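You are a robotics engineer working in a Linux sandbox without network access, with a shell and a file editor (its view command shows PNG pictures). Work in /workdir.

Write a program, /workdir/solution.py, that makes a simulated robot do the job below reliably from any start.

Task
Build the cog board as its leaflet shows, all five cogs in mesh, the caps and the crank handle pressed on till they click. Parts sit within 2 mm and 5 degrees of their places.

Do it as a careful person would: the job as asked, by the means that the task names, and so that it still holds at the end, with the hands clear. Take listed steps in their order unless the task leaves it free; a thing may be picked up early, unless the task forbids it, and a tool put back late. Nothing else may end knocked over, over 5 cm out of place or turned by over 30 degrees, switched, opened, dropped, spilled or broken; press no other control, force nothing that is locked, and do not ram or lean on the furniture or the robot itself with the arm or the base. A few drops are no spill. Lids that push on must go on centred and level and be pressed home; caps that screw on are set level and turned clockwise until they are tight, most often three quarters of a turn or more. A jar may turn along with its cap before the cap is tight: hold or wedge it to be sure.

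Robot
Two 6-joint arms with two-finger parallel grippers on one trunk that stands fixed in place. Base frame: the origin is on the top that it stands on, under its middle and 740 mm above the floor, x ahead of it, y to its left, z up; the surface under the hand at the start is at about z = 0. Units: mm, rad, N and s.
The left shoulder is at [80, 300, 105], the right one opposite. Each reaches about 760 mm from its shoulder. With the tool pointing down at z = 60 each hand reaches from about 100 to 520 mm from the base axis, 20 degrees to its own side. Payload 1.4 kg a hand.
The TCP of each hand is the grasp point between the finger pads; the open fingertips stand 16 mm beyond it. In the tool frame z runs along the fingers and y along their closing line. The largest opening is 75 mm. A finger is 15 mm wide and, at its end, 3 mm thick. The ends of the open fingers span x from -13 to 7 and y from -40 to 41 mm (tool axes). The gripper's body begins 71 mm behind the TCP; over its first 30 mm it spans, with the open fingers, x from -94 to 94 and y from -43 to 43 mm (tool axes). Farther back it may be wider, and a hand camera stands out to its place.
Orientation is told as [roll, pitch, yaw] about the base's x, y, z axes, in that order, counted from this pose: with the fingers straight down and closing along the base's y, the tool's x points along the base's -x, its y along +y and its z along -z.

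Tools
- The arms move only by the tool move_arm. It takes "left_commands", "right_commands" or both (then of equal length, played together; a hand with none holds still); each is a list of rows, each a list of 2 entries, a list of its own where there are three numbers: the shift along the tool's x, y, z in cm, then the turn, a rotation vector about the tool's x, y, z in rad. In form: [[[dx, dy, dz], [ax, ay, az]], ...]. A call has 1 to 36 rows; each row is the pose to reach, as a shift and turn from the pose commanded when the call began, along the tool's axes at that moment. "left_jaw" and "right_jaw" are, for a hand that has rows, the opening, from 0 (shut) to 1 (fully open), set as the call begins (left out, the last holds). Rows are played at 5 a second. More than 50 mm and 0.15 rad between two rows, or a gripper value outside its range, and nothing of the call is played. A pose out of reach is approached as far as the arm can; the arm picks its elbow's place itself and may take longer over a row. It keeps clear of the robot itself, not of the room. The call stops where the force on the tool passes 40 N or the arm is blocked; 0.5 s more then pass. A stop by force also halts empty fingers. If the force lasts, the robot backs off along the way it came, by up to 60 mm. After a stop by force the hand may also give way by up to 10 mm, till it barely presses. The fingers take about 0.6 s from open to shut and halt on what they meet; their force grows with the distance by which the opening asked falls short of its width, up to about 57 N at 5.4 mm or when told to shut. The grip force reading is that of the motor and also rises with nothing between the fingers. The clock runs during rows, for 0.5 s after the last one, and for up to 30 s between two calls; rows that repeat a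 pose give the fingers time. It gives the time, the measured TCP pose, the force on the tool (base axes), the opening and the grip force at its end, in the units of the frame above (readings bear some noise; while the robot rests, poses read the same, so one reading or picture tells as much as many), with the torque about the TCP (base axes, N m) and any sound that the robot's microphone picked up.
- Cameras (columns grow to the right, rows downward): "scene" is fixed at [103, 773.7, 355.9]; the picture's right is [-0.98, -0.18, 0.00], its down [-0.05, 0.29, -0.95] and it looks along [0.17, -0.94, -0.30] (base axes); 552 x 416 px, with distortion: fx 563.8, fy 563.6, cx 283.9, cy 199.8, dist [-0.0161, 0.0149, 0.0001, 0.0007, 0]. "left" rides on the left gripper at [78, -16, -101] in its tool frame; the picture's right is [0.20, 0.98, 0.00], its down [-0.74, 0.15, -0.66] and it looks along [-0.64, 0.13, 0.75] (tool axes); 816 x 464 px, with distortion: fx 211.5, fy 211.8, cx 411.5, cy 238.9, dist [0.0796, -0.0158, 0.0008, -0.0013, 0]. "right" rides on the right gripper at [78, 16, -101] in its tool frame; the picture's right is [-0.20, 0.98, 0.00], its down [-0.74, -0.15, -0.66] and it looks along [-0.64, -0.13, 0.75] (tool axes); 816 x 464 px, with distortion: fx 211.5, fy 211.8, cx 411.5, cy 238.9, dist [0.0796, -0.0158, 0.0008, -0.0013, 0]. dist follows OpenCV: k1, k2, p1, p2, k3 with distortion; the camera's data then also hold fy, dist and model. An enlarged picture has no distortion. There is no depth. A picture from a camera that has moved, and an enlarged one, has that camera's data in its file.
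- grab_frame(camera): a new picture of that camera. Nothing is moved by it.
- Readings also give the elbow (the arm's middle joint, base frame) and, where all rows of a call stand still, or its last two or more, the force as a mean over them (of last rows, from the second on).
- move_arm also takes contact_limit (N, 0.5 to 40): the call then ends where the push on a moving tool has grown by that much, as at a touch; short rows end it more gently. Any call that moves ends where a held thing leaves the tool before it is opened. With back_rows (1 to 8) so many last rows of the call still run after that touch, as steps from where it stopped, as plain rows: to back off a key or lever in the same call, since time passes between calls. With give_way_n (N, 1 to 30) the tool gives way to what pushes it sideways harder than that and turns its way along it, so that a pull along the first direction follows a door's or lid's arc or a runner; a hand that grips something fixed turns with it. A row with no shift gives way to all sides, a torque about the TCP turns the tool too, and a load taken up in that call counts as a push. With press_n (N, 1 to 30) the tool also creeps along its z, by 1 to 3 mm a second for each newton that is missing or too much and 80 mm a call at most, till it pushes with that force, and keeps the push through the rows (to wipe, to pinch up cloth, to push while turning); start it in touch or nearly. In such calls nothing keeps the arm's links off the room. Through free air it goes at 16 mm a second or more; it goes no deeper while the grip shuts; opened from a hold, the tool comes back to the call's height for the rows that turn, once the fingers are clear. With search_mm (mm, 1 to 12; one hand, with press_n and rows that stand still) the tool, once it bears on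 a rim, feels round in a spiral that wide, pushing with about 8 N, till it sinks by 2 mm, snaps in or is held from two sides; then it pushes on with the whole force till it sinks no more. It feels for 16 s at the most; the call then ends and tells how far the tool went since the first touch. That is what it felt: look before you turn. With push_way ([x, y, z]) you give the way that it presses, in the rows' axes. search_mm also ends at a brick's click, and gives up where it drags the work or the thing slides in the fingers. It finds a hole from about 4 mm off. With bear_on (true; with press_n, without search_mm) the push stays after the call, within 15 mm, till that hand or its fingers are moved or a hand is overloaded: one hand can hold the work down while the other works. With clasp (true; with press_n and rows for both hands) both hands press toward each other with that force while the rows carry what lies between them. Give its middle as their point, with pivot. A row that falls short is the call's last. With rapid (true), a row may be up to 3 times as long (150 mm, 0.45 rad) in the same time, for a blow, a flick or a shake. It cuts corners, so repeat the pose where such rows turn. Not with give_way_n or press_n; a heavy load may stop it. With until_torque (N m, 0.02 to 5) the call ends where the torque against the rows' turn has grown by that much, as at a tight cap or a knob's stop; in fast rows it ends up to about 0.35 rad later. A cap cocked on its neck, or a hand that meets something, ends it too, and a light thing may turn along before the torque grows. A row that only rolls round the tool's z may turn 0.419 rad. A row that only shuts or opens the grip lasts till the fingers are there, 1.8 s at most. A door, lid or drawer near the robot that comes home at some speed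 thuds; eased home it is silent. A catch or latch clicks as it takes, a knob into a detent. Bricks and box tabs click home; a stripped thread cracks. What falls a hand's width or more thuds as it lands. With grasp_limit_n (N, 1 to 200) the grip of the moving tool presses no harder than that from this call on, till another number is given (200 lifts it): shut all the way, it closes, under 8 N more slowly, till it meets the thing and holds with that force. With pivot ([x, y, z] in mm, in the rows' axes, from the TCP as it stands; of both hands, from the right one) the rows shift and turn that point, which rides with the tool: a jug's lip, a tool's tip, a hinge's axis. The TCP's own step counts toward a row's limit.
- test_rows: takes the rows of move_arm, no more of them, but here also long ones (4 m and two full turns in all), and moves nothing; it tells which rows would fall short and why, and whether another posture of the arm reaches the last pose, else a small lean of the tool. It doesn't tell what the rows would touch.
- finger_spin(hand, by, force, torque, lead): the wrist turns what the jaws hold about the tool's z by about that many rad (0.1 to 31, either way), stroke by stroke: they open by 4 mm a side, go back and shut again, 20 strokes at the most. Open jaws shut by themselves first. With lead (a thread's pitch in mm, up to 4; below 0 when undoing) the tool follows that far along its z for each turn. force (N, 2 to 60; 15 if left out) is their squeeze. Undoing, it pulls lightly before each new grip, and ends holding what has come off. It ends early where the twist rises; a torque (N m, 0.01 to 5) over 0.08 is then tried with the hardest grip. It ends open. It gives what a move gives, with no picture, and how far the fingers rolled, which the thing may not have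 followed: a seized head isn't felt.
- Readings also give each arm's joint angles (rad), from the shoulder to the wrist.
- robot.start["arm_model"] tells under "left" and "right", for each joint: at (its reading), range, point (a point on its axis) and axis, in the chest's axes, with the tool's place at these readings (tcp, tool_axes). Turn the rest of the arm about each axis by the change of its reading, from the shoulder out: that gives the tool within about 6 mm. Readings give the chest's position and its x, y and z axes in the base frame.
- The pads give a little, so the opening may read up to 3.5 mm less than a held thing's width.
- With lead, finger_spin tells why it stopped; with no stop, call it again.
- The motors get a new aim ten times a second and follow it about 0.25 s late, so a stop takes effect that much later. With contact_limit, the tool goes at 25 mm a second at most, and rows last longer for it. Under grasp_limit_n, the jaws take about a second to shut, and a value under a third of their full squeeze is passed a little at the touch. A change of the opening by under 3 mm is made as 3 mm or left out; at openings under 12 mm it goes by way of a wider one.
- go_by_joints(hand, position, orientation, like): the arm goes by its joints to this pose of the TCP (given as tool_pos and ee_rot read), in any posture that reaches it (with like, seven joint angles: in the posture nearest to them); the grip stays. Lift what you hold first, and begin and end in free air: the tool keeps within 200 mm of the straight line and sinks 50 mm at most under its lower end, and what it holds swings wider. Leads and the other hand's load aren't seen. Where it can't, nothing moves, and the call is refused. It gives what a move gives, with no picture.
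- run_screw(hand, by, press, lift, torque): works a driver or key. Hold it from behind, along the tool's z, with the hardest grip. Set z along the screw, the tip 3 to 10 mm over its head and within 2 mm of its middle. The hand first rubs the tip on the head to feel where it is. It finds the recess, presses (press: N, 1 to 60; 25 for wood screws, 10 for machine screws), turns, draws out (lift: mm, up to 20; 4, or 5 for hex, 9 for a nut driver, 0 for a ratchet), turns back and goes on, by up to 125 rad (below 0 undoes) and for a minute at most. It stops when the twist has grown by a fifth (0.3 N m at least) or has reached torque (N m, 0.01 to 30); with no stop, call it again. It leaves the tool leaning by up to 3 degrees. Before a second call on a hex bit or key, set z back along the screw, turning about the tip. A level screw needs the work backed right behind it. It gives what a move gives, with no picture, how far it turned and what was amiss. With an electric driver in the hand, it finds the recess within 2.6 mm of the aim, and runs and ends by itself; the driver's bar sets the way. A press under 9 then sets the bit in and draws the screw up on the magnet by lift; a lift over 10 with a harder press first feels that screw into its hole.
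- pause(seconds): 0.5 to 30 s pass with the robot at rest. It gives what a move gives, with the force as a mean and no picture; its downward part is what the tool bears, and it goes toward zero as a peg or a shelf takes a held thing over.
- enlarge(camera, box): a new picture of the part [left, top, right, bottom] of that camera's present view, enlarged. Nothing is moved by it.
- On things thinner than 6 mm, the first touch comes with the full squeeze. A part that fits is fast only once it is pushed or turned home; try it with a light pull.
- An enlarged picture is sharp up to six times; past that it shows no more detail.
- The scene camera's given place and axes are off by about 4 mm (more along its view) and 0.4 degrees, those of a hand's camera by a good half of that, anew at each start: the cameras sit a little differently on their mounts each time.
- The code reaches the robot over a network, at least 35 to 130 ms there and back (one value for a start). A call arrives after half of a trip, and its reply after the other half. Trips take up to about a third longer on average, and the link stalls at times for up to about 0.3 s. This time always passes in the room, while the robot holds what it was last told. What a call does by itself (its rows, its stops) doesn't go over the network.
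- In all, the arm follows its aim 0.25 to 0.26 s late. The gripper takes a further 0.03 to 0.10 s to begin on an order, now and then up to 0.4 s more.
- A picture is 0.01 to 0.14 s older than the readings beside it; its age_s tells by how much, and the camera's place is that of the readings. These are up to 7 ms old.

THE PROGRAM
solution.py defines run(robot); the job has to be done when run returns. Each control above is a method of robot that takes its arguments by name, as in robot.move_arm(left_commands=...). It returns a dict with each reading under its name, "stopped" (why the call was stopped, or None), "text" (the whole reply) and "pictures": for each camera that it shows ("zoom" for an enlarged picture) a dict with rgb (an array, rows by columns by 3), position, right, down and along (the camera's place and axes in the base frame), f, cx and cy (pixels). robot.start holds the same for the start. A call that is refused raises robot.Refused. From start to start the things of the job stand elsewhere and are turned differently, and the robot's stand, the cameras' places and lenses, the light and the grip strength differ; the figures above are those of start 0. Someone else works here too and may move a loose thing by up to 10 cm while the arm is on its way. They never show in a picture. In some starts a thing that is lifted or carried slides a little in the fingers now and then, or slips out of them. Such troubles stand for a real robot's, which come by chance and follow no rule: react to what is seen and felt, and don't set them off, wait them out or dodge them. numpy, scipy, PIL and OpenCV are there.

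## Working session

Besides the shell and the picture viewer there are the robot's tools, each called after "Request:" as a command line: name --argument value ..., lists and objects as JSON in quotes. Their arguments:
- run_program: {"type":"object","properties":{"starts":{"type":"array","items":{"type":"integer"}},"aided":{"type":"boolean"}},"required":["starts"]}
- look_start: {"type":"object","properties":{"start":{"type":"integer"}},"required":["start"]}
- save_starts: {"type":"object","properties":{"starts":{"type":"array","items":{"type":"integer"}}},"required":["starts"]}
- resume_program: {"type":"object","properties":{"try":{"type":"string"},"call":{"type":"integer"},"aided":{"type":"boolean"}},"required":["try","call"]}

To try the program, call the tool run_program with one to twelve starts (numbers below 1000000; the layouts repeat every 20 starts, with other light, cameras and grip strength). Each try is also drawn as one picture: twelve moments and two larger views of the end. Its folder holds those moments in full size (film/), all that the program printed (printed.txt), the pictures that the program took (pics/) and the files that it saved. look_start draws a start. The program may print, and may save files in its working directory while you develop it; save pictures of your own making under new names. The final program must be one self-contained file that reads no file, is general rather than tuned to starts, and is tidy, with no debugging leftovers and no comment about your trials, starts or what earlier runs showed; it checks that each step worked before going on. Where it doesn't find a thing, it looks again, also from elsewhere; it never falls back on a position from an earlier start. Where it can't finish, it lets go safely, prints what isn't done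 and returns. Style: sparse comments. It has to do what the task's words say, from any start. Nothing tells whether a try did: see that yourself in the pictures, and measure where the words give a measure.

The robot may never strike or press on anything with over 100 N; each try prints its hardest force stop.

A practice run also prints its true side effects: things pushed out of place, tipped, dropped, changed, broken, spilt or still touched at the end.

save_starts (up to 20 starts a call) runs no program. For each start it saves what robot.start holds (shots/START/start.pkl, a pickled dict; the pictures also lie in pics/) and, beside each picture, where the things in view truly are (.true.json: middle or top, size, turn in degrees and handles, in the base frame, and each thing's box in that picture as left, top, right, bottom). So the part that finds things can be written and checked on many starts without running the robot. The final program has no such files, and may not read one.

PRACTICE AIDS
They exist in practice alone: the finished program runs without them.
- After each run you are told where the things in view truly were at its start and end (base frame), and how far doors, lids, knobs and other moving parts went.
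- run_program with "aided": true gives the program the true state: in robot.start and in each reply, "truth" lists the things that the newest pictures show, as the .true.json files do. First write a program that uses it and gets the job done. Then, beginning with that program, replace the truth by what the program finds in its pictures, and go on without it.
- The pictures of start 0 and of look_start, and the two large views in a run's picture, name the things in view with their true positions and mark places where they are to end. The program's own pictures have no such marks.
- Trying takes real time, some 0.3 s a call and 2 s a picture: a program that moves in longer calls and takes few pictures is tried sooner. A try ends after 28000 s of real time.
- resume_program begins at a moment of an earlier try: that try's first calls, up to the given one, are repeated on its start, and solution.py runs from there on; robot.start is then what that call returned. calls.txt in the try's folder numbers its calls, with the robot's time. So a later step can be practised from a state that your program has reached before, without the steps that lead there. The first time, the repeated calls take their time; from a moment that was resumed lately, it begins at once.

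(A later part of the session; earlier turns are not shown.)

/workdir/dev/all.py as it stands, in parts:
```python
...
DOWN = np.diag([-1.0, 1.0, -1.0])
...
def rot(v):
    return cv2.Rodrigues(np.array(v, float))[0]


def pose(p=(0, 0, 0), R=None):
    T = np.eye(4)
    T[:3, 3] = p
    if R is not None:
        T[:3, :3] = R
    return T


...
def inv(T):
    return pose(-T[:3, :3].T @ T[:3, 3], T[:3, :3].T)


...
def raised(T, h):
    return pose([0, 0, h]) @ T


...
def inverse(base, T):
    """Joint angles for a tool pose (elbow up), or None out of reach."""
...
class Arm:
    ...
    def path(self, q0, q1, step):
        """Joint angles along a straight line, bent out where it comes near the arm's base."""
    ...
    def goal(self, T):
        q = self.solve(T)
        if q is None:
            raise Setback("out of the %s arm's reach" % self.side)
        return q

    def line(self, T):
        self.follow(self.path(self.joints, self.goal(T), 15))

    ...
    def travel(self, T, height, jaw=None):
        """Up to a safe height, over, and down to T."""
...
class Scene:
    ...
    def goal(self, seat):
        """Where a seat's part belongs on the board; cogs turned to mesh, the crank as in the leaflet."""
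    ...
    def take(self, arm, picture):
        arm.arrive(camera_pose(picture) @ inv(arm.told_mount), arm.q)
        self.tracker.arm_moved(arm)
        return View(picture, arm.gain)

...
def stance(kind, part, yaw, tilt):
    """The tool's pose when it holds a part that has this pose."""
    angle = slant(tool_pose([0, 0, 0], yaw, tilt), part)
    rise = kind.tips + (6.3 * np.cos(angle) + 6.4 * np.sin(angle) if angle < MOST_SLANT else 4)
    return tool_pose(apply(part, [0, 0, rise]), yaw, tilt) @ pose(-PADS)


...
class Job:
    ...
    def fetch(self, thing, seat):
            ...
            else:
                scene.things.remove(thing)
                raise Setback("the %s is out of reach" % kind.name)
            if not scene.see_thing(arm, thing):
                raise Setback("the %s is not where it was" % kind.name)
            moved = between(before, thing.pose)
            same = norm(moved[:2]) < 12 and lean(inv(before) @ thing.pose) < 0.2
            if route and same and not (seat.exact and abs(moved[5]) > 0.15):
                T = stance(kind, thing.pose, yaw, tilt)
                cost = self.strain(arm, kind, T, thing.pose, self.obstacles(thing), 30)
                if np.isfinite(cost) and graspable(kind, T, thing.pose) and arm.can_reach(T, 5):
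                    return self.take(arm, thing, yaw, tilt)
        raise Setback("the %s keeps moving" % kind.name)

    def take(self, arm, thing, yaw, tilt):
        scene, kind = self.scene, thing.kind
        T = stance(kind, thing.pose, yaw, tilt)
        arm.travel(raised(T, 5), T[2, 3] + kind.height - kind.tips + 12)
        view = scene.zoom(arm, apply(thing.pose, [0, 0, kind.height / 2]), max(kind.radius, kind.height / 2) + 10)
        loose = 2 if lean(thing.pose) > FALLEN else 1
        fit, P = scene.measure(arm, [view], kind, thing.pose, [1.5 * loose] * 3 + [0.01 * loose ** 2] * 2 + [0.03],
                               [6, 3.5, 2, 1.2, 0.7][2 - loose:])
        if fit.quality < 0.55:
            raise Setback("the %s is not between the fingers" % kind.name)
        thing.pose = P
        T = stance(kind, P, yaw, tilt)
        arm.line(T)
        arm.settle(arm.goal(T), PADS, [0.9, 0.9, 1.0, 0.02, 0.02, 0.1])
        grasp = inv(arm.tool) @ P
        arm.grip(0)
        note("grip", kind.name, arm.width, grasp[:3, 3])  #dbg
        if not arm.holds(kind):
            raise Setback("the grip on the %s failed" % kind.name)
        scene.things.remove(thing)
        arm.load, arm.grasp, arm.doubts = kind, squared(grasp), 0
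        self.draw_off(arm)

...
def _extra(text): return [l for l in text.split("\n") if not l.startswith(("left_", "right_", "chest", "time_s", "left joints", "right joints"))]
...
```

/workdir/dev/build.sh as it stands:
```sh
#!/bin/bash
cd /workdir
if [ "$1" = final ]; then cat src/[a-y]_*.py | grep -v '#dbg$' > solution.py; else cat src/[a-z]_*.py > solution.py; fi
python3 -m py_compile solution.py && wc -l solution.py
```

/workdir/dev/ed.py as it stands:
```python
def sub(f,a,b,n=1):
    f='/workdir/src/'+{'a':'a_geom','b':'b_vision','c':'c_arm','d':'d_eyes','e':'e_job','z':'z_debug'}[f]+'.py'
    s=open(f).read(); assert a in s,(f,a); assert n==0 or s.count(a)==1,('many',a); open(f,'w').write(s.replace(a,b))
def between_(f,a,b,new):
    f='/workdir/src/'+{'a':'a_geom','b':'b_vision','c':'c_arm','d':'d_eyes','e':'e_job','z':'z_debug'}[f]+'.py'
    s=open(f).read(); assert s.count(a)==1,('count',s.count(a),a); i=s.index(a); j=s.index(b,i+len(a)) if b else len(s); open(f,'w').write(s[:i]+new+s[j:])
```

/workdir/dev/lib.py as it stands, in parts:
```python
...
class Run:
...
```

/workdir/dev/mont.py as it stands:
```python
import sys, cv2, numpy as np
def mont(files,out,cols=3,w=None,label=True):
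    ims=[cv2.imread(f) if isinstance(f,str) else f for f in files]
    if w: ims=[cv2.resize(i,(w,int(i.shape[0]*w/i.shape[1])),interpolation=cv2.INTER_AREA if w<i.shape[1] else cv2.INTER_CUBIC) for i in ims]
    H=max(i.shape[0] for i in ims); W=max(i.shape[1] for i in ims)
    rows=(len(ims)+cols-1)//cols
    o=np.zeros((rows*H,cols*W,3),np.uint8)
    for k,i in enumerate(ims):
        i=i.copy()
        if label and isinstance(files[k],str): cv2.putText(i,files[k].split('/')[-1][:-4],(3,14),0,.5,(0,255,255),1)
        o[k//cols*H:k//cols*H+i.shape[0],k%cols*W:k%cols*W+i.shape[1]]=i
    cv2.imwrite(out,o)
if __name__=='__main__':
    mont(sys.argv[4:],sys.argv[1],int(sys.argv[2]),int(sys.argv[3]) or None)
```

Request:
run_program --starts '[408,413,403,410,417,411,419]'

```text
start 408: the program ran to its end; ended at 480 s after 390 calls; force stops 0; side effects: none; picture: runs/035_start408/film.png
truly, at the start (base frame, mm): cog board middle [240.0, 70.0, 29.0], turned -90.0 degrees; red cog middle [225.0, 350.0, 17.0], turned 142.0 degrees; yellow cog middle [221.0, -192.0, 17.0], turned -160.0 degrees; blue cog middle [355.0, 345.0, 17.0], turned 68.0 degrees; green cog middle [217.0, -282.0, 17.0], turned -86.0 degrees; orange cog middle [310.0, -211.0, 17.0], turned -12.0 degrees; white peg cap middle [200.0, 437.0, 13.0], turned -90.0 degrees; white peg cap middle [260.0, 437.0, 13.0], turned -90.0 degrees; white peg cap middle [320.0, 437.0, 13.0], turned -90.0 degrees; white peg cap middle [301.0, -301.0, 13.0], turned -96.0 degrees; white peg cap middle [393.0, -215.0, 13.0], turned -96.0 degrees; purple crank handle middle [384.0, -304.0, 27.0], turned -96.0 degrees; small cog tray middle [301.0, -251.0, 6.0], turned -96.0 degrees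; big cog tray middle [290.0, 375.0, 6.0], turned -90.0 degrees; cog board leaflet middle [540.0, 172.0, 133.0], turned -91.0 degrees
truly, at the end (base frame, mm): cog board middle [240.0, 70.0, 29.0], turned -90.0 degrees; red cog middle [231.0, 161.0, 34.0], turned -90.0 degrees; yellow cog middle [259.0, 107.0, 34.0], turned -118.0 degrees; blue cog middle [232.0, 59.0, 34.0], turned -5.0 degrees; green cog middle [264.0, 7.0, 34.0], turned 29.0 degrees; orange cog middle [237.0, -41.0, 34.0], turned 41.0 degrees; white peg cap middle [232.0, 59.0, 57.0], turned 170.0 degrees; white peg cap middle [260.0, 107.0, 57.0], turned -169.0 degrees; white peg cap middle [231.0, 161.0, 57.0], turned -160.0 degrees; white peg cap middle [236.0, -42.0, 57.0], turned -34.0 degrees; purple crank handle middle [231.0, 134.0, 56.0], turned -25.0 degrees; big cog tray middle [290.0, 375.0, 6.0], turned -90.0 degrees; small cog tray middle [301.0, -251.0, 6.0], turned -96.0 degrees; cog board leaflet middle [540.0, 172.0, 133.0], turned -91.0 degrees
the left arm fell short of its aim
the right arm fell short of its aim
The cog board is built.
calls 390 cpu 21

start 413: the program ran to its end; ended at 475 s after 364 calls; force stops 0; side effects: none; picture: runs/035_start413/film.png
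truly, at the start (base frame, mm): cog board middle [290.0, -30.0, 29.0], turned -90.0 degrees; red cog middle [275.0, 250.0, 17.0], turned 142.0 degrees; yellow cog middle [188.0, -309.0, 13.0], turned -108.0 degrees; blue cog middle [405.0, 245.0, 17.0], turned 68.0 degrees; green cog middle [271.0, -352.0, 17.0], turned -80.0 degrees; orange cog middle [356.0, -272.0, 17.0], turned -6.0 degrees; white peg cap middle [250.0, 337.0, 13.0], turned -90.0 degrees; white peg cap middle [310.0, 337.0, 13.0], turned -90.0 degrees; white peg cap middle [370.0, 337.0, 13.0], turned -90.0 degrees; white peg cap middle [356.0, -362.0, 13.0], turned -90.0 degrees; white peg cap middle [439.0, -268.0, 13.0], turned -90.0 degrees; purple crank handle middle [439.0, -358.0, 27.0], turned -90.0 degrees; big cog tray middle [340.0, 275.0, 6.0], turned -90.0 degrees; small cog tray middle [351.0, -312.0, 6.0], turned -90.0 degrees; cog board leaflet middle [599.0, 82.0, 133.0], turned -92.0 degrees
truly, at the end (base frame, mm): cog board middle [290.0, -30.0, 29.0], turned -90.0 degrees; red cog middle [281.0, 61.0, 34.0], turned -90.0 degrees; yellow cog middle [310.0, 7.0, 34.0], turned 15.0 degrees; blue cog middle [282.0, -41.0, 34.0], turned 22.0 degrees; green cog middle [314.0, -93.0, 34.0], turned 29.0 degrees; orange cog middle [286.0, -141.0, 34.0], turned 41.0 degrees; white peg cap middle [281.0, 61.0, 57.0], turned -153.0 degrees; white peg cap middle [282.0, -41.0, 57.0], turned -158.0 degrees; white peg cap middle [310.0, 7.0, 57.0], turned -139.0 degrees; white peg cap middle [286.0, -142.0, 57.0], turned -40.0 degrees; purple crank handle middle [281.0, 34.0, 56.0], turned -11.0 degrees; small cog tray middle [351.0, -312.0, 6.0], turned -90.0 degrees; big cog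 tray middle [340.0, 275.0, 6.0], turned -90.0 degrees
The cog board is built.
calls 364 cpu 22

start 403: the program ran to its end; ended at 467 s after 352 calls; force stops 0; side effects: none; picture: runs/035_start403/film.png
truly, at the start (base frame, mm): cog board middle [290.0, 120.0, 29.0], turned -90.0 degrees; red cog middle [275.0, 400.0, 17.0], turned 142.0 degrees; yellow cog middle [254.0, -150.0, 17.0], turned -151.0 degrees; blue cog middle [405.0, 395.0, 17.0], turned 68.0 degrees; green cog middle [274.0, -258.0, 17.0], turned -155.0 degrees; orange cog middle [344.0, -155.0, 17.0], turned -3.0 degrees; white peg cap middle [250.0, 487.0, 13.0], turned -90.0 degrees; white peg cap middle [310.0, 487.0, 13.0], turned -90.0 degrees; white peg cap middle [370.0, 487.0, 13.0], turned -90.0 degrees; white peg cap middle [348.0, -245.0, 13.0], turned -87.0 degrees; white peg cap middle [427.0, -146.0, 13.0], turned -87.0 degrees; purple crank handle middle [431.0, -236.0, 27.0], turned -87.0 degrees; small cog tray middle [341.0, -195.0, 6.0], turned -87.0 degrees; big cog tray middle [340.0, 425.0, 6.0], turned -90.0 degrees; cog board leaflet middle [598.0, 232.0, 133.0], turned -90.0 degrees
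truly, at the end (base frame, mm): cog board middle [290.0, 120.0, 29.0], turned -90.0 degrees; red cog middle [281.0, 211.0, 34.0], turned -92.0 degrees; yellow cog middle [309.0, 157.0, 34.0], turned -164.0 degrees; blue cog middle [281.0, 108.0, 34.0], turned -56.0 degrees; green cog middle [314.0, 57.0, 34.0], turned -77.0 degrees; orange cog middle [286.0, 8.0, 34.0], turned 10.0 degrees; white peg cap middle [310.0, 157.0, 57.0], turned -172.0 degrees; white peg cap middle [281.0, 211.0, 57.0], turned -161.0 degrees; white peg cap middle [282.0, 109.0, 57.0], turned -159.0 degrees; white peg cap middle [286.0, 8.0, 57.0], turned -47.0 degrees; white peg cap middle [314.0, 57.0, 57.0], turned -37.0 degrees; purple crank handle middle [280.0, 185.0, 56.0], turned -4.0 degrees; big cog tray middle [340.0, 425.0, 6.0], turned -90.0 degrees; small cog tray middle [341.0, -195.0, 6.0], turned -87.0 degrees; cog board leaflet middle [598.0, 232.0, 133.0], turned -90.0 degrees
The cog board is built.
calls 352 cpu 24

start 410: the program ran to its end; ended at 476 s after 396 calls; force stops 0; side effects: none; picture: runs/035_start410/film.png
truly, at the start (base frame, mm): cog board middle [290.0, 20.0, 29.0], turned -90.0 degrees; red cog middle [275.0, 300.0, 17.0], turned 142.0 degrees; blue cog middle [405.0, 295.0, 17.0], turned 68.0 degrees; green cog middle [254.0, -288.0, 17.0], turned 85.0 degrees; orange cog middle [355.0, -265.0, 17.0], turned -6.0 degrees; white peg cap middle [250.0, 387.0, 13.0], turned -90.0 degrees; white peg cap middle [310.0, 387.0, 13.0], turned -90.0 degrees; white peg cap middle [370.0, 387.0, 13.0], turned -90.0 degrees; white peg cap middle [355.0, -355.0, 13.0], turned -90.0 degrees; white peg cap middle [438.0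, -260.0, 13.0], turned -90.0 degrees; purple crank handle middle [438.0, -350.0, 27.0], turned -90.0 degrees; small cog tray middle [350.0, -305.0, 6.0], turned -90.0 degrees; big cog tray middle [340.0, 325.0, 6.0], turned -90.0 degrees; cog board leaflet middle [588.0, 153.0, 133.0], turned -91.0 degrees
truly, at the end (base frame, mm): cog board middle [290.0, 20.0, 29.0], turned -90.0 degrees; red cog middle [281.0, 111.0, 34.0], turned -91.0 degrees; yellow cog middle [309.0, 58.0, 34.0], turned 151.0 degrees; blue cog middle [282.0, 9.0, 34.0], turned 21.0 degrees; green cog middle [314.0, -43.0, 34.0], turned -150.0 degrees; orange cog middle [286.0, -92.0, 34.0], turned 39.0 degrees; white peg cap middle [282.0, 9.0, 57.0], turned -174.0 degrees; white peg cap middle [281.0, 111.0, 57.0], turned -149.0 degrees; white peg cap middle [310.0, 57.0, 57.0], turned -153.0 degrees; white peg cap middle [286.0, -92.0, 57.0], turned -33.0 degrees; purple crank handle middle [280.0, 84.0, 56.0], turned -10.0 degrees; big cog tray middle [340.0, 325.0, 6.0], turned -90.0 degrees; small cog tray middle [350.0, -305.0, 6.0], turned -90.0 degrees; cog board leaflet middle [588.0, 153.0, 133.0], turned -91.0 degrees
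The cog board is built.
calls 396 cpu 24

start 417: the program ran to its end; ended at 459 s after 388 calls; force stops 0; side effects: none; picture: runs/035_start417/film.png
truly, at the start (base frame, mm): cog board middle [290.0, 20.0, 29.0], turned -90.0 degrees; red cog middle [275.0, 300.0, 17.0], turned 142.0 degrees; blue cog middle [405.0, 295.0, 17.0], turned 68.0 degrees; green cog middle [265.0, -318.0, 17.0], turned -16.0 degrees; orange cog middle [378.0, -250.0, 17.0], turned -14.0 degrees; white peg cap middle [250.0, 387.0, 13.0], turned -90.0 degrees; white peg cap middle [310.0, 387.0, 13.0], turned -90.0 degrees; white peg cap middle [370.0, 387.0, 13.0], turned -90.0 degrees; white peg cap middle [366.0, -339.0, 13.0], turned -98.0 degrees; white peg cap middle [461.0, -256.0, 13.0], turned -98.0 degrees; purple crank handle middle [449.0, -346.0, 27.0], turned -98.0 degrees; small cog tray middle [368.0, -289.0, 6.0], turned -98.0 degrees; big cog tray middle [340.0, 325.0, 6.0], turned -90.0 degrees; cog board leaflet middle [608.0, 125.0, 133.0], turned -91.0 degrees
truly, at the end (base frame, mm): cog board middle [290.0, 20.0, 29.0], turned -90.0 degrees; red cog middle [281.0, 111.0, 34.0], turned -90.0 degrees; yellow cog middle [309.0, 57.0, 34.0], turned -119.0 degrees; blue cog middle [282.0, 9.0, 34.0], turned 20.0 degrees; green cog middle [314.0, -43.0, 34.0], turned 108.0 degrees; orange cog middle [286.0, -92.0, 34.0], turned 5.0 degrees; white peg cap middle [281.0, 111.0, 57.0], turned -162.0 degrees; white peg cap middle [310.0, 57.0, 57.0], turned -148.0 degrees; white peg cap middle [282.0, 9.0, 57.0], turned -159.0 degrees; white peg cap middle [286.0, -92.0, 57.0], turned -42.0 degrees; white peg cap middle [314.0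, -43.0, 57.0], turned -46.0 degrees; purple crank handle middle [280.0, 84.0, 56.0], turned -23.0 degrees; big cog tray middle [340.0, 325.0, 6.0], turned -90.0 degrees; small cog tray middle [368.0, -289.0, 6.0], turned -98.0 degrees
The cog board is built.
calls 388 cpu 19

start 411: the program ran to its end; ended at 429 s after 409 calls; force stops 0; side effects: none; picture: runs/035_start411/film.png
truly, at the start (base frame, mm): cog board middle [290.0, -30.0, 29.0], turned -90.0 degrees; red cog middle [275.0, 250.0, 17.0], turned 142.0 degrees; yellow cog middle [162.0, -350.0, 13.0], turned 109.0 degrees; blue cog middle [405.0, 245.0, 17.0], turned 68.0 degrees; green cog middle [280.0, -296.0, 17.0], turned -127.0 degrees; orange cog middle [376.0, -293.0, 17.0], turned -12.0 degrees; white peg cap middle [250.0, 337.0, 13.0], turned -90.0 degrees; white peg cap middle [310.0, 337.0, 13.0], turned -90.0 degrees; white peg cap middle [370.0, 337.0, 13.0], turned -90.0 degrees; white peg cap middle [367.0, -382.0, 13.0], turned -96.0 degrees; white peg cap middle [459.0, -296.0, 13.0], turned -96.0 degrees; purple crank handle middle [450.0, -386.0, 27.0], turned -96.0 degrees; big cog tray middle [340.0, 275.0, 6.0], turned -90.0 degrees; small cog tray middle [367.0, -332.0, 6.0], turned -96.0 degrees; cog board leaflet middle [597.0, 79.0, 133.0], turned -91.0 degrees
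truly, at the end (base frame, mm): cog board middle [290.0, -30.0, 29.0], turned -90.0 degrees; red cog middle [281.0, 60.0, 34.0], turned -91.0 degrees; yellow cog middle [309.0, 7.0, 34.0], turned 105.0 degrees; blue cog middle [281.0, -41.0, 34.0], turned 20.0 degrees; green cog middle [314.0, -93.0, 34.0], turned -1.0 degrees; orange cog middle [286.0, -142.0, 34.0], turned 2.0 degrees; white peg cap middle [310.0, 7.0, 57.0], turned -170.0 degrees; white peg cap middle [281.0, 61.0, 57.0], turned -150.0 degrees; white peg cap middle [281.0, -42.0, 57.0], turned -152.0 degrees; white peg cap middle [314.0, -93.0, 57.0], turned -57.0 degrees; purple crank handle middle [280.0, 34.0, 56.0], turned -24.0 degrees; small cog tray middle [367.0, -332.0, 6.0], turned -96.0 degrees; big cog tray middle [340.0, 275.0, 6.0], turned -90.0 degrees
The cog board is built.
calls 409 cpu 20

start 419: the program ran to its end; ended at 418 s after 346 calls; force stops 0; side effects: none; picture: runs/035_start419/film.png
truly, at the start (base frame, mm): cog board middle [290.0, -230.0, 29.0], turned -90.0 degrees; red cog middle [275.0, 50.0, 17.0], turned 142.0 degrees; yellow cog middle [163.0, -495.0, 13.0], turned 155.0 degrees; blue cog middle [405.0, 45.0, 17.0], turned 68.0 degrees; green cog middle [49.0, -479.0, 13.0], turned -140.0 degrees; orange cog middle [364.0, -499.0, 17.0], turned 3.0 degrees; white peg cap middle [250.0, 137.0, 13.0], turned -90.0 degrees; white peg cap middle [310.0, 137.0, 13.0], turned -90.0 degrees; white peg cap middle [370.0, 137.0, 13.0], turned -90.0 degrees; white peg cap middle [378.0, -588.0, 13.0], turned -81.0 degrees; white peg cap middle [445.0, -481.0, 13.0], turned -81.0 degrees; purple crank handle middle [459.0,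 -570.0, 27.0], turned -81.0 degrees; small cog tray middle [365.0, -539.0, 6.0], turned -81.0 degrees; big cog tray middle [340.0, 75.0, 6.0], turned -90.0 degrees; cog board leaflet middle [595.0, -58.0, 133.0], turned -89.0 degrees
truly, at the end (base frame, mm): cog board middle [290.0, -230.0, 29.0], turned -90.0 degrees; red cog middle [281.0, -139.0, 34.0], turned -90.0 degrees; yellow cog middle [309.0, -193.0, 34.0], turned -75.0 degrees; blue cog middle [281.0, -242.0, 34.0], turned 47.0 degrees; green cog middle [313.0, -293.0, 34.0], turned -79.0 degrees; orange cog middle [286.0, -341.0, 34.0], turned 11.0 degrees; white peg cap middle [282.0, -241.0, 57.0], turned -142.0 degrees; white peg cap middle [281.0, -139.0, 57.0], turned -110.0 degrees; white peg cap middle [310.0, -193.0, 57.0], turned -129.0 degrees; white peg cap middle [286.0, -342.0, 57.0], turned -49.0 degrees; white peg cap middle [314.0, -293.0, 57.0], turned 10.0 degrees; purple crank handle middle [280.0, -166.0, 56.0], turned -2.0 degrees; small cog tray middle [365.0, -539.0, 6.0], turned -81.0 degrees; big cog tray middle [340.0, 75.0, 6.0], turned -90.0 degrees
The cog board is built.
calls 346 cpu 20
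```

```bash
cd /workdir/runs; grep -H "leant\|blocked\|SETBACK\| spot \|out of reach" 035*/log.txt | cut -c1-230; echo; grep -n -B6 -A4 "SETBACK" 035_start408/log.txt | cut -c1-220
```

```text
035_start403/log.txt:[311 402s] spot [110.   0.   2.] lean 0.00 slant 0.41
035_start408/log.txt:[50 65s] SETBACK the left arm fell short of its aim
035_start408/log.txt:[101 127s] SETBACK the right arm fell short of its aim
035_start410/log.txt:[104 116s] spot [ 110.  -100.     2.3] lean 0.00 slant 0.34

30-[41 56s] measure red cog 0.99 [618] [222.81 349.46   3.94] lean 0.3 [0.02 0.05 0.13]
31-[41 56s] pin 6 -0.5 [-0.5 -0.5  1. ]
32-[43 56s] route red cog 1.8 left 120 0.00 [222.81 349.46   3.94]
33-[46 61s] measure red cog 0.97 [617] [221.6  349.1    4.05] lean 0.3 [0.03 0.05 0.13]
34-[46 61s] pin 6 -0.5 [-0.5  -0.5   0.92]
35-[49 64s] measure red cog 0.95 [548] [224.17 350.49   3.81] lean 0.2 [0.03 0.03 0.11]
36:[50 65s] SETBACK the left arm fell short of its aim
37-[56 73s] route red cog 1.9 left 285 0.00 [224.17 350.49   3.81]
38-[59 78s] measure red cog 0.99 [621] [229.84 348.72   3.7 ] lean 0.3 [0.02 0.05 0.13]
39-[59 78s] pin 6 -0.5 [-0.5 -0.5  1. ]
40-[62 81s] measure red cog 0.99 [539] [231.61 349.2    3.74] lean 0.3 [0.03 0.03 0.1 ]
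--
60-[86 108s] seat red cog [-0.19  0.5  -0.22] lean 0.0 turn -0.1
61-[86 108s] ===== yellow cog
62-[89 108s] route yellow cog 1.8 right 15 0.30 [ 221.31 -196.46    2.3 ]
63-[93 114s] measure yellow cog 0.98 [396] [ 222.87 -193.31    5.57] lean 0.4 [0.04 0.11 0.22]
64-[96 117s] measure yellow cog 0.98 [350] [ 224.11 -191.82    6.15] lean 0.6 [0.04 0.05 0.18]
65-[100 122s] grip yellow cog 20.60 [ 7.05 -0.01 30.71]
66:[101 127s] SETBACK the right arm fell short of its aim
67-[108 136s] load yellow cog 0.97 [190] surprise 0.7 [ 0.04 -0.07  0.54  0.13  0.33 -0.03] [0.05 0.08 0.23]
68-[108 136s] board right True [457 237 163] [472 238 184] doubt 2.2 surprise 2.8 [0.04 0.06 0.12]
69-[108 136s] measure red cog 0.98 [432] [228.37 160.94  20.66] lean 0.2 [0.08 0.1  0.21]
70-[108 136s] pin 0 1.0 [-0.38 -0.38  1.  ]
```

```bash
cd /workdir/runs; grep -c "fell short" 0[123]*/log.txt | grep -v ":0"
```

```text
017_start4/log.txt:1
019_start48/log.txt:1
019_start63/log.txt:1
023_start104/log.txt:2
034_start122/log.txt:1
035_start408/log.txt:2
```

```bash
cd /workdir/dev; cat > t36.py <<'E'
from lib import *
from lib import _extra
R=Run(sys.argv[1]); side=sys.argv[2]; s=1 if side=='left' else -1
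base=np.array([60,300*s,105.])
cmd=None
np.set_printoptions(precision=3,suppress=True,linewidth=220)
for n,(name,kw,out) in enumerate(R.calls,1):
    if name=='go_by_joints' and kw['hand']==side:
        cmd=pose(kw['position'],Rotation.from_euler('xyz',kw['orientation']).as_matrix()@DOWN)
    rows=kw.get(side+'_commands')
    if name=='move_arm' and rows:
        if cmd is not None: cmd=cmd@pose(np.array(rows[-1][0])*10,rot(rows[-1][1]))
        if int(sys.argv[3])<=n<int(sys.argv[4]):
            T=pose(out[side+'_tool_pos'],Rotation.from_euler('xyz',out[side+'_ee_rot']).as_matrix()@DOWN)
            q=inverse(base,T); a=inverse(base,cmd)
            print(n,len(rows),out['time_s'],T[:3,3].round(1),'q',q,'lag',a-q,out[side+'_ft_force'],out[side+'_width'],_extra(out['text']))
E
python3 t36.py 035_start408 left 40 60; echo; python3 t36.py 035_start408 right 88 108; for r in 017_start4 019_start48 019_start63; do grep -B3 "fell short" ../runs/$r/log.txt | cut -c1-200; done
```

```text
44 19 61.1 [229.4 345.1 108.8] q [ 0.546 -0.373  2.198  1.356 -0.032  1.605] lag [ 0.01  -0.006  0.01   0.009  0.004  0.005] [2.1, 0.8, 0.4] 36.5 []
48 9 64.0 [224.1 341.4  45.8] q [ 0.545 -0.336  2.428  1.109 -0.034  1.589] lag [ 0.004  0.022  0.036 -0.055  0.004 -0.003] [-2.2, 1.0, 13.4] 36.2 []
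50 3 65.3 [223.8 341.3  44.2] q [ 0.544 -0.325  2.428  1.108 -0.032  1.59 ] lag [ 0.004  0.034  0.05  -0.094  0.013  0.017] [-5.0, 0.6, 20.2] 36.0 []
51 4 66.7 [227.2 341.4  45.4] q [ 0.544 -0.334  2.43   1.096 -0.043  1.591] lag [-0.     0.009 -0.002  0.012  0.011 -0.001] [-0.9, 0.1, 2.3] 41.0 []
52 4 68.0 [228.4 342.7 109.4] q [ 0.544 -0.35   2.183  1.377 -0.04   1.592] lag [-0.004 -0.013 -0.012  0.025  0.007  0.003] [0.4, -0.2, -0.9] 41.0 []
54 16 72.6 [239.8 400.9 141.4] q [ 0.547 -0.034  1.806  1.425 -0.033  0.046] lag [-0.01   0.013 -0.013  0.001  0.009 -0.005] [-2.9, -1.1, -1.7] 75.0 []
57 24 78.3 [226.2 350.2 105.2] q [ 0.077 -0.312  2.163  1.337 -0.033 -1.335] lag [-0.007 -0.014  0.017 -0.011  0.003 -0.011] [2.0, 0.5, 1.2] 36.0 []

91 11 114.5 [ 219.8 -199.   105.6] q [ 0.555 -0.384  2.197  1.089 -0.055 -0.248] lag [-0.002 -0.018  0.013 -0.006 -0.011 -0.005] [0.8, 0.8, 1.4] 36.0 []
95 9 117.4 [ 217.3 -198.3   37.2] q [ 0.566 -0.334  2.439  0.81  -0.06  -0.264] lag [ 0.001  0.013  0.011 -0.013 -0.012  0.   ] [0.3, -0.4, 1.0] 36.0 []
97 2 118.5 [ 218.5 -198.2   32.1] q [ 0.569 -0.318  2.45   0.787 -0.064 -0.255] lag [-0.004  0.01   0.01  -0.013 -0.008  0.011] [0.2, 0.7, 1.4] 36.0 []
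98 1 119.3 [ 219.1 -198.5   33.1] q [ 0.569 -0.323  2.449  0.787 -0.063 -0.237] lag [-0.    -0.015  0.001 -0.013 -0.001  0.008] [1.4, -0.3, 0.3] 36.0 []
99 1 120.1 [ 220.7 -198.    34.6] q [ 0.566 -0.334  2.451  0.781 -0.061 -0.233] lag [ 0.003 -0.007 -0.002 -0.01  -0.002 -0.003] [0.2, -0.1, -0.4] 36.0 []
100 4 121.5 [ 220.8 -198.2   34.6] q [ 0.564 -0.334  2.451  0.781 -0.061 -0.232] lag [ 0.001  0.    -0.     0.    -0.    -0.001] [0.6, 1.3, 0.8] 20.6 []
101 26 127.3 [264.6  94.  125.5] q [1.071 0.655 0.935 1.35  0.231 0.744] lag [ 0.004  0.043 -0.06   0.033  0.01   0.012] [-1.0, -3.6, -1.4] 20.6 []
102 4 128.7 [264.8  92.3 124.8] q [1.07  0.652 0.942 1.35  0.23  0.745] lag [ 0.002  0.003 -0.007 -0.     0.001 -0.002] [1.7, 2.0, 0.9] 20.6 []
103 4 130.1 [264.7  92.2 124.7] q [1.07  0.652 0.944 1.349 0.23  0.745] lag [ 0.002  0.004 -0.009  0.001  0.001 -0.001] [1.1, 1.4, 1.3] 20.6 []
105 9 133.2 [ 163.7 -128.8  143.9] q [ 1.017 -0.065  1.822  1.429  0.033  0.084] lag [-0.008 -0.015  0.019  0.005 -0.009 -0.006] [1.3, 2.0, 1.1] 20.6 []
106 11 136.0 [266.5  95.7 124.2] q [ 1.083  0.643  0.964  1.267  0.011 -0.031] lag [ 0.007  0.013 -0.014  0.013 -0.008 -0.01 ] [-0.2, -1.3, -0.6] 20.6 []
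[267 335s] press 13 [ -8.46 -11.69  48.37] [-1.6 -1.3 13.2] ['heard: snap']
[270 340s] ===== cap over the green cog
[270 340s] route cap 1.6 right 300 0.15 [ 439.21 -474.55    2.  ]
[271 344s] SETBACK the right arm fell short of its aim
[43 56s] route red cog 1.8 left 120 0.00 [224.23 349.44   3.09]
[46 62s] measure red cog 0.96 [610] [221.52 350.64   2.45] lean 0.2 [0.03 0.05 0.14]
[46 62s] pin 6 [-0.5  -0.5   0.92]
[48 64s] SETBACK the left arm fell short of its aim
[44 64s] measure red cog 0.97 [620] [273.24 402.16   3.75] lean 0.4 [0.02 0.05 0.13]
[44 64s] pin 6 [-0.5  -0.5   0.92]
[46 67s] measure red cog 0.95 [545] [273.75 403.     2.58] lean 0.6 [0.03 0.04 0.1 ]
[47 68s] SETBACK the left arm fell short of its aim
```

```bash
cd /workdir/dev; ls ../runs/035_start408/d04[5-9]* ../runs/035_start408/d06[0-4]*; python3 mont.py m.png 2 800 ../runs/035_start408/d046* ../runs/035_start408/d049* ../runs/035_start408/d062* ../runs/019_start63/d046*; sed -n 1,140p ../src/b_vision.py
```

```text
../runs/035_start408/d046_12_red.jpg
../runs/035_start408/d049_13_red.jpg
../runs/035_start408/d062_15_red.jpg


# ---------------------------------------------------------------- shapes

def ring(r, z, centre=(0, 0), n=36):
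    a = np.arange(n) * 2 * PI / n
    return np.c_[centre[0] + r * np.cos(a), centre[1] + r * np.sin(a), np.full(n, float(z))]


def lathe(profile, centre=(0, 0), n=36):
    return np.array([ring(r, z, centre, n) for r, z in profile])


def slab(half_x, half_y, z0, z1, fillet, y=0.0):
    rings = []
    for a in np.array([0, 1, 2, 2, 3, 4]) * PI / 4:
        r = max(fillet * np.sin(a), 0.01)
        z = (z0 + fillet if len(rings) < 3 else z1 - fillet) - fillet * np.cos(a)
        edge = []
        for k, signs in enumerate([(1, 1), (-1, 1), (-1, -1), (1, -1)]):
            t = PI / 2 * (k + np.arange(4) / 3)
            edge += list(np.multiply(signs, [half_x - fillet, half_y - fillet]) + r * np.c_[np.cos(t), np.sin(t)])
        edge = np.array(edge) + [0, y]
        ahead = np.roll(edge, -1, 0)
        points = [p + (q - p) * s for k, (p, q) in enumerate(zip(edge, ahead))
                  for s in (np.arange(16) / 16 if k % 4 == 3 else [0])]
        rings.append(np.c_[points, np.full(len(points), z)])
    return np.array(rings)


def gear(teeth):
    pitch = 2.5 * teeth
    root = pitch - 6.1
    flank = [(np.sqrt(root ** 2 - 3.35 ** 2), 3.35), (pitch + 0.3, 3.12), (pitch + 4.4, 1.08)]
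    tooth = [(x, -y, 0) for x, y in flank] + [(x, y, 0) for x, y in flank[::-1]]
    tooth.append((root * np.cos(PI / teeth), root * np.sin(PI / teeth), 0))
    edge = np.vstack([apply(spin(2 * PI * k / teeth), tooth) for k in range(teeth)])
    return np.array([edge - [0, 0, 0.3], edge + [0, 0, DISC]])


def hull(points):
    planes = ConvexHull(np.reshape(points, (-1, 3))).equations
    return np.unique(planes.round(4), axis=0)


class Mesh:
    """Closed solids, each given as a stack of rings."""

    def __init__(self, *solids):
        points, quads, edges, normals, spots, self.lids = [], [], [], [], [], []
        first = face = 0
        for solid in solids:
            m, n, _ = solid.shape
            flat = solid.reshape(-1, 3)
            index = first + np.arange(m * n).reshape(m, n)
            ahead = np.roll(index, -1, 1)
            quad = np.stack([index[:-1], ahead[:-1], ahead[1:], index[1:]], -1).reshape(-1, 4)
            corner = flat[quad - first]
            normals += [np.cross(corner[:, 2] - corner[:, 0], corner[:, 3] - corner[:, 1]), [[0, 0, -1], [0, 0, 1]]]
            spots += [corner.mean(1), [solid[0, 0], solid[-1, 0]]]
            side = face + np.arange((m - 1) * n).reshape(m - 1, n)
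            face += side.size + 2
            tier = np.vstack([np.full(n, face - 2), side, np.full(n, face - 1)])
            edges += [np.stack([index, ahead, tier[1:], tier[:-1]], -1).reshape(-1, 4),
                      np.stack([index[:-1], index[1:], np.roll(side, 1, 1), side], -1).reshape(-1, 4)]
            points.append(flat)
            quads.append(quad)
            self.lids += [index[0], index[-1]]
            first += m * n
        self.points, self.quads, self.edges, self.normals, self.spots = map(
            np.vstack, (points, quads, edges, normals, spots))

    def mask(self, view, T):
        out = np.zeros(view.valid.shape, np.uint8)
        X = apply(T, self.points)
        u = np.round(np.clip(view.pixels(X), -5000, 5000) * 16).astype(np.int32)
        ahead = X[:, 2] > 10
        for quad in u[self.quads[ahead[self.quads].all(1)]]:
            cv2.fillConvexPoly(out, quad, 1, 8, 4)
        for lid in self.lids:
            if ahead[lid].sum() > 2:
                cv2.fillPoly(out, [u[lid[ahead[lid]]]], 1, 8, 4)
        return out

    def outline(self, view, T):
        """Model points along the silhouette, with their pixels and outward normals."""
        front = ((inv(T)[:3, 3] - self.spots) * self.normals).sum(1) > 0
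        X = apply(T, self.points)
        u = view.pixels(X)
        e = self.edges[front[self.edges[:, 2]] != front[self.edges[:, 3]]]
        e = e[(X[e[:, :2], 2] > 20).all(1) & (view.inside(u[e[:, :2]], -300)).all(1)]
        along = u[e[:, 1]] - u[e[:, 0]]
        length = norm(along, axis=1) + 1e-9
        run = np.r_[0, np.cumsum(length)]
        marks = np.arange(1.5, run[-1], 3.0)
        k = np.searchsorted(run, marks) - 1
        share = ((marks - run[k]) / length[k])[:, None]
        P = self.points[e[k, 0]] * (1 - share) + self.points[e[k, 1]] * share
        n = along[k, ::-1] * [-1, 1] * (np.where(front[e[k, 2]], 1, -1) / length[k])[:, None]
        u = view.pixels(apply(T, P))
        keep = view.inside(u, 5) & (pick(view.valid, u) > 0)
        if keep.any():
            own = self.mask(view, T)
            keep &= (pick(own, u + 2 * n) == 0) & (pick(own, u + 4 * n) == 0)
        return P[keep], u[keep], n[keep]


class Kind:
    """A sort of part: its looks, its bulk and where the fingertips take it."""

    def __init__(self, name, colour, mesh, bulk, width, tips, teeth=0):
        self.name, self.colour, self.width, self.tips, self.teeth = name, colour, width, tips, teeth
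        self.mesh, self.bulk = mesh, bulk
        self.layers = [(mesh, colour)]
        self.hulls = [hull(lathe([(r, z0), (r, z1)], (x, 0), 12)) for x, r, z0, z1 in bulk]
        self.radius = max(b[1] for b in bulk)
        self.height = max(b[3] for b in bulk)
        self.upright = [rot([0, 0, k * PI / 3 / teeth]) for k in range(6)] if teeth else [np.eye(3)]
        self.fallen = [rot(angle * axis) @ turn for axis in ring(1, 0, n=8 if teeth else 16)
                       for angle in ((0.25, 0.55) if teeth else (PI / 2,)) for turn in self.upright[::2]]
        if self.height < 2 * self.radius and not teeth:
            self.fallen.append(DOWN)

    def stands(self, T):
        """Whether the part ends on its base when it is let go in this pose."""
        return lean(T) < 0.75 * np.arctan(2 * self.radius / self.height)

    def at_rest(self, T):
        return spin(heading(T), T[:3, 3]) if self.stands(T) else T


def cog(colour, teeth, pin=False):
    solids = [gear(teeth), lathe([(11, DISC), (11, 24.8), (10.6, 25.2)])]
    bulk = [(0, 2.5 * teeth + 4.5, 0, 12), (0, 11.3, 12, 26)] + [(CRANK, 3.6, 12, PIN_TOP)] * pin
    return Kind(colour + " cog", colour, Mesh(*solids), bulk, 22.0, 14.0, teeth)


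def fingers(width):
    solids = []
    for side in (1, -1):
```

View /workdir/dev/m.png

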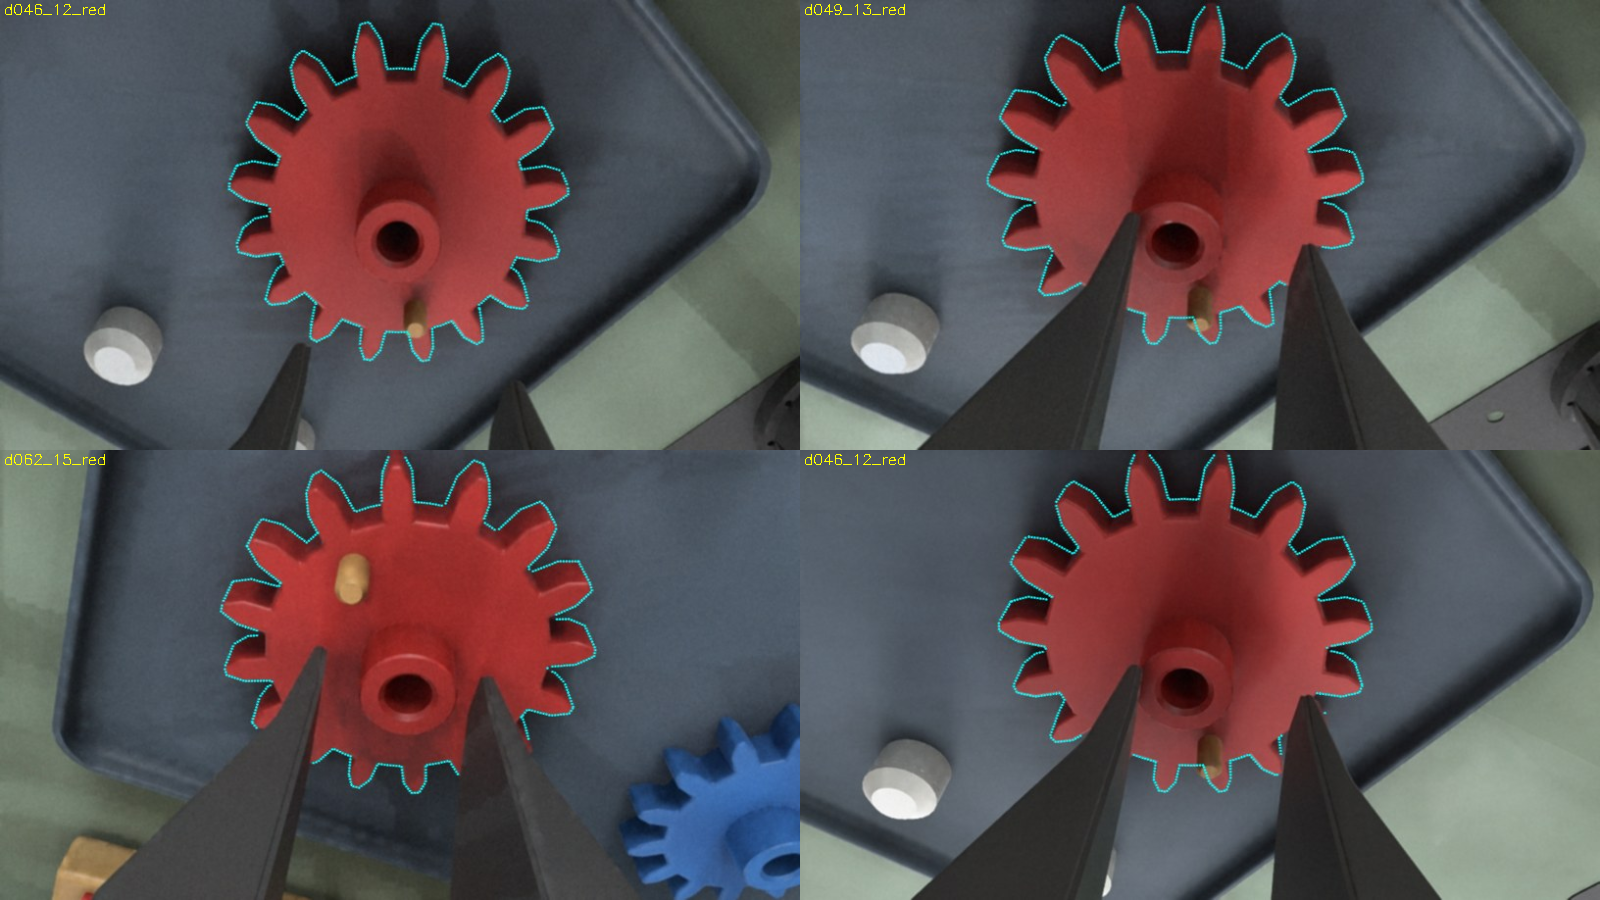

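```bash
cd /workdir/dev; cat lib.py | head -40; cat > t37.py <<'E'
from lib import *
import os
rows=[]
for d in sorted(glob.glob('../runs/02[4-9]*')+glob.glob('../runs/03[05]*')):
    if not os.path.exists(d+'/fits.pkl'): continue
    F=pickle.load(open(d+'/fits.pkl','rb'))
    mounts={}
    for f in F:
        side=f['views'][0][2]
        if f['who']=='calibrate': mounts[side]=inv(f['pose'])
        if f['by']=='take':
            P=mounts[side]@f['pose']; P0=mounts[side]@f['prior']
            rows.append((os.path.basename(d),f['n'],side,f['colours'][0],*P[:3,3],*(P[:3,3]-P0[:3,3])))
print(len(rows))
for c in ('red','yellow','blue','green','orange','white','purple'):
    A=np.array([r[4:] for r in rows if r[3]==c])
    if len(A): print(c,len(A),'y: sd %.1f max %.1f'%(A[:,1].std(),np.abs(A[:,1]).max()),'model err y sd %.1f max %.1f'%(A[:,4].std(),np.abs(A[:,4]).max()),'err x sd %.1f max %.1f z sd %.1f max %.1f'%(A[:,3].std(),np.abs(A[:,3]).max(),A[:,5].std(),np.abs(A[:,5]).max()))
for r in sorted(rows,key=lambda r:-abs(r[5]))[:22]: print('%-14s %3d %-5s %-6s  %5.1f %5.1f %5.1f | %5.1f %5.1f %5.1f'%r)
E
python3 t37.py; sed -n 140,185p ../src/b_vision.py
```

```text
import sys,pickle,glob,time,json
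sys.path.insert(0,'/workdir/dev')
exec(compile(''.join(open(f).read() for f in sorted(glob.glob('/workdir/src/[a-z]_*.py'))),'/workdir/dev/all.py','exec'))
open('/workdir/dev/all.py','w').write(''.join(open(f).read() for f in sorted(glob.glob('/workdir/src/[a-z]_*.py'))))
_D["save"]=False
from mont import mont
np.set_printoptions(precision=2,suppress=True,linewidth=220)
def draw(v,items,k=1,blockers=()):
    im=cv2.resize(np.clip(v.image,0,255).astype(np.uint8),None,fx=k,fy=k,interpolation=cv2.INTER_CUBIC)
    for mesh,T in items:
        P,u,n=mesh.outline(v,T); u=u[~hidden(apply(T,P),blockers,1)]
        for p in u: cv2.circle(im,tuple(np.round(((p+.5)*k-.5)*16).astype(int)),12,(0,255,255),-1,cv2.LINE_AA,4)
    return im[...,::-1].copy()
class Run:
    def __init__(s,d):
        d=glob.glob('/workdir/runs/%s*'%d)[0]; s.d=d; s.name=d.split('/')[-1]
        s.start,s.calls=pickle.load(open(d+'/rec.pkl','rb')); s.fits=pickle.load(open(d+'/fits.pkl','rb'))
        s.gain={k:white_balance(s.start['pictures'][k]) for k in ('left','right')}
    def pic(s,src):
        p=s.calls[src[0]][2]['pictures'][src[1]]; return {**p,'rgb':cv2.imdecode(p['png'],1)}
    def view(s,src): return View(s.pic(src),s.gain[src[2]])
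    def layers(s,f):
        out=[]
        for m,c in zip(f['meshes'],f['colours']):
            M=Mesh.__new__(Mesh); M.__dict__=m; out.append((M,c))
        return out
    def refit(s,f,layers=None,**kw):
        views=[s.view(v) for v in f['views']]
        return views,Fit(views,layers or s.layers(f),f['prior'],f['cov'],f['blockers'],f['reaches'],**{**f['kw'],**kw})
def resid(v,layers,T,blockers,k=2,crop=True,margin=0.6):
    im=cv2.resize(np.clip(v.image,0,255).astype(np.uint8),None,fx=k,fy=k,interpolation=cv2.INTER_CUBIC)[...,::-1].copy()
    U=[]
    for mesh,colour in layers:
        P,u,n=mesh.outline(v,T); X=apply(T,P); free=~hidden(X,blockers,margin); u,n,X=u[free],n[free],X[free]
        if not len(u): continue
        U.append(u)
        off,ok=v.edges(u,n,max(1.5,0.7*v.f/np.median(X[:,2])),colour,True)
        for p,m,o,good,x in zip(u,n,off,ok,X):
            c=(0,0,255) if not good else (0,255,0) if abs(o)*x[2]/v.f<0.3+0.6*x[2]/v.f else (0,255,255)
            cv2.circle(im,tuple(np.round(((p+(m*o if good else 0)+.5)*k-.5)*16).astype(int)),16,c,-1,cv2.LINE_AA,4)
543
red 58 y: sd 2.3 max 9.9 model err y sd 1.2 max 2.9 err x sd 0.8 max 1.9 z sd 0.4 max 1.0
yellow 53 y: sd 1.0 max 2.9 model err y sd 0.6 max 2.2 err x sd 1.2 max 3.3 z sd 0.4 max 1.2
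blue 47 y: sd 1.0 max 2.2 model err y sd 0.3 max 0.8 err x sd 0.7 max 2.1 z sd 0.4 max 1.7
green 49 y: sd 1.0 max 3.6 model err y sd 0.5 max 1.6 err x sd 0.9 max 2.4 z sd 0.3 max 1.0
orange 47 y: sd 0.9 max 2.2 model err y sd 0.5 max 1.3 err x sd 0.8 max 3.4 z sd 0.4 max 0.9
white 237 y: sd 1.0 max 3.3 model err y sd 0.6 max 1.9 err x sd 0.7 max 2.1 z sd 0.4 max 2.0
purple 52 y: sd 1.2 max 3.4 model err y sd 0.6 max 1.7 err x sd 0.4 max 1.0 z sd 0.5 max 1.6
035_start408    49 left  red      -0.9  -9.9  41.3 |   0.0  -2.9   0.2
026_start210    51 left  red      -1.0   4.9  32.9 |  -1.0   2.1   0.2
024_start1006   61 left  red      -0.6   4.5  31.6 |  -1.4   2.2  -0.2
024_start1008   49 left  red       1.1  -4.4  32.0 |   0.3  -2.1  -0.2
027_start228    49 left  red       1.8  -4.1  33.9 |   0.2  -1.9   0.2
030_start303   155 right green     5.4   3.6  32.2 |  -0.9   1.0  -0.6
025_start104   658 right purple  -24.2   3.4  29.6 |   0.2  -0.4  -1.0
026_start205    58 left  red      -3.0   3.4  34.1 |  -1.7   1.3   0.4
035_start419   186 right white    -0.2  -3.3  18.9 |   0.4  -1.9   0.5
026_start200    44 left  red       0.8   3.1  33.9 |  -1.1   1.5  -0.4
025_start105   440 right purple    3.1  -2.9  45.8 |   0.0  -1.5   1.0
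024_start1001   78 right yellow   -1.1   2.9  34.1 |  -3.3   2.0   0.0
035_start417    97 right yellow   -7.2   2.8  34.5 |  -1.7   0.5   0.2
029_start257    92 right yellow   -7.6   2.8  33.8 |  -1.7   1.3   0.2
027_start219   308 right white     1.3  -2.7  24.5 |   0.2  -1.0   0.6
029_start241    47 left  red      -1.1   2.7  32.7 |   0.4   0.8  -0.0
025_start104   249 right white     6.2  -2.7  23.9 |   0.3  -0.6   0.6
026_start210   169 right green     1.7   2.7  34.5 |  -2.0   1.6  -0.1
027_start211    61 left  red      -0.0  -2.6  32.8 |   1.0  -1.9  -0.2
029_start106    61 left  red       1.7  -2.6  32.7 |   0.2   1.0  -0.6
035_start419   273 right white     1.5  -2.6  26.1 |  -0.3  -0.3   1.1
030_start304    70 right yellow    0.1  -2.6  34.9 |  -0.0  -1.3  -0.0
    for side in (1, -1):
        rings = []
        for z, front, back, thick, inner in FINGER:
            P = np.array([(front, inner, z), (front, inner + thick, z),
                          (back, inner + min(thick, 4), z), (back, inner, z)])
            P[:, 1] = side * (P[:, 1] + width / 2)
            rings.append(P[::side])
        solids.append(np.array(rings))
    return solids


def hand_hulls(width):
    return [(PALM_HULL, np.eye(4))] + [(planes, pose([0, side * width / 2, 0]))
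                                       for side, planes in FINGER_HULLS]


TIP = 15.3
FINGER = [(-62, 6.6, -87, 24, 3), (-45, 6.57, -58.4, 18.4, 2.96),
          (-11.75, 6.37, -29.2, 6.93, 0.73), (14.85, 6.36, -5.15, 3.08, -0.17)]
FINGER_HULLS = [(side, hull(solid[k:k + 2])) for side, solid in zip((1, -1), fingers(0)) for k in range(3)]
PALM_HULL = hull([(x, y, z) for x in (-96, 25) for y in (-52, 52) for z in (-200, -60)])

DISC, CRANK, PIN_TOP = 10.7, 26.4, 22.6
BOARD_TOP, SHOULDER, STUD_TOP = 21.0, 48.3, 57.6
BOARD_HALF = np.array([75.0, 165.0])
PEG = [(5, BOARD_TOP), (5, 47.4), (4.2, SHOULDER), (3.35, SHOULDER + 0.01), (3.35, 56), (1.75, STUD_TOP)]
PEG_MESH = Mesh(lathe(PEG, n=20))
STRIP = Mesh(slab(65.1, 7.5, 20, 24.6, 1.2, 152.5))
BOARD = [(Mesh(slab(*BOARD_HALF, 3, BOARD_TOP, 3.1)), "board"), (STRIP, "red")]
COGS = [cog("red", 16, True), cog("yellow", 8), cog("blue", 14), cog("green", 10), cog("orange", 12)]
CAP = Kind("cap", "white", Mesh(lathe([(10, 0), (10, 12.45), (6, 16.6)])), [(0, 10, 0, 16.5)], 20.0, 3.0)
HANDLE = Kind("handle", "purple", Mesh(lathe([(7.6, 0), (7.6, 12.4), (9, 23.7), (9, 41.7), (6, 46)])),
              [(0, 9, 0, 46)], 18.0, 27.0)
KINDS = COGS + [CAP, HANDLE]
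LINKS_BETWEEN_PEGS = [2.5 * (a.teeth + b.teeth) + 1 for a, b in zip(COGS, COGS[1:])]


# ---------------------------------------------------------------- pictures

# hue, hue tolerance, least and most saturation, least value
COLOURS = {"wood": (34, 15, 0.25, 0.72, 0.25), "red": (358, 14, 0.42, 1, 0.14),
           "yellow": (50, 10, 0.5, 1, 0.2), "blue": (213, 14, 0.42, 1, 0.2),
           "green": (110, 28, 0.35, 1, 0.12), "orange": (21, 10, 0.64, 1, 0.2),
           "purple": (275, 25, 0.26, 1, 0.1), "dark": (0, 200, -1, 0.2, -1)}
BRUSH = np.ones((5, 5), np.uint8)
```

```bash
cd /workdir/dev; cp -r ../src src_035; python3 - <<'E'
from ed import *
sub('e','''        T = stance(kind, thing.pose, yaw, tilt)
        arm.travel(raised(T, 5), T[2, 3] + kind.height - kind.tips + 12)
''','''        T = raised(stance(kind, thing.pose, yaw, tilt), kind.height - kind.tips + 3)
        arm.travel(T, T[2, 3] + 9)
''')
sub('c','''self.goal(T), 15))''','''self.goal(T), 7))''')
sub('e','''    def take(self, arm, thing, yaw, tilt):
        scene, kind = self.scene, thing.kind
''','''    def take(self, arm, thing, yaw, tilt):
        """Takes a last look with the fingertips just over the thing, then goes down and grips it."""
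        scene, kind = self.scene, thing.kind
''')
E
./build.sh
```

```text
1960 solution.py
```

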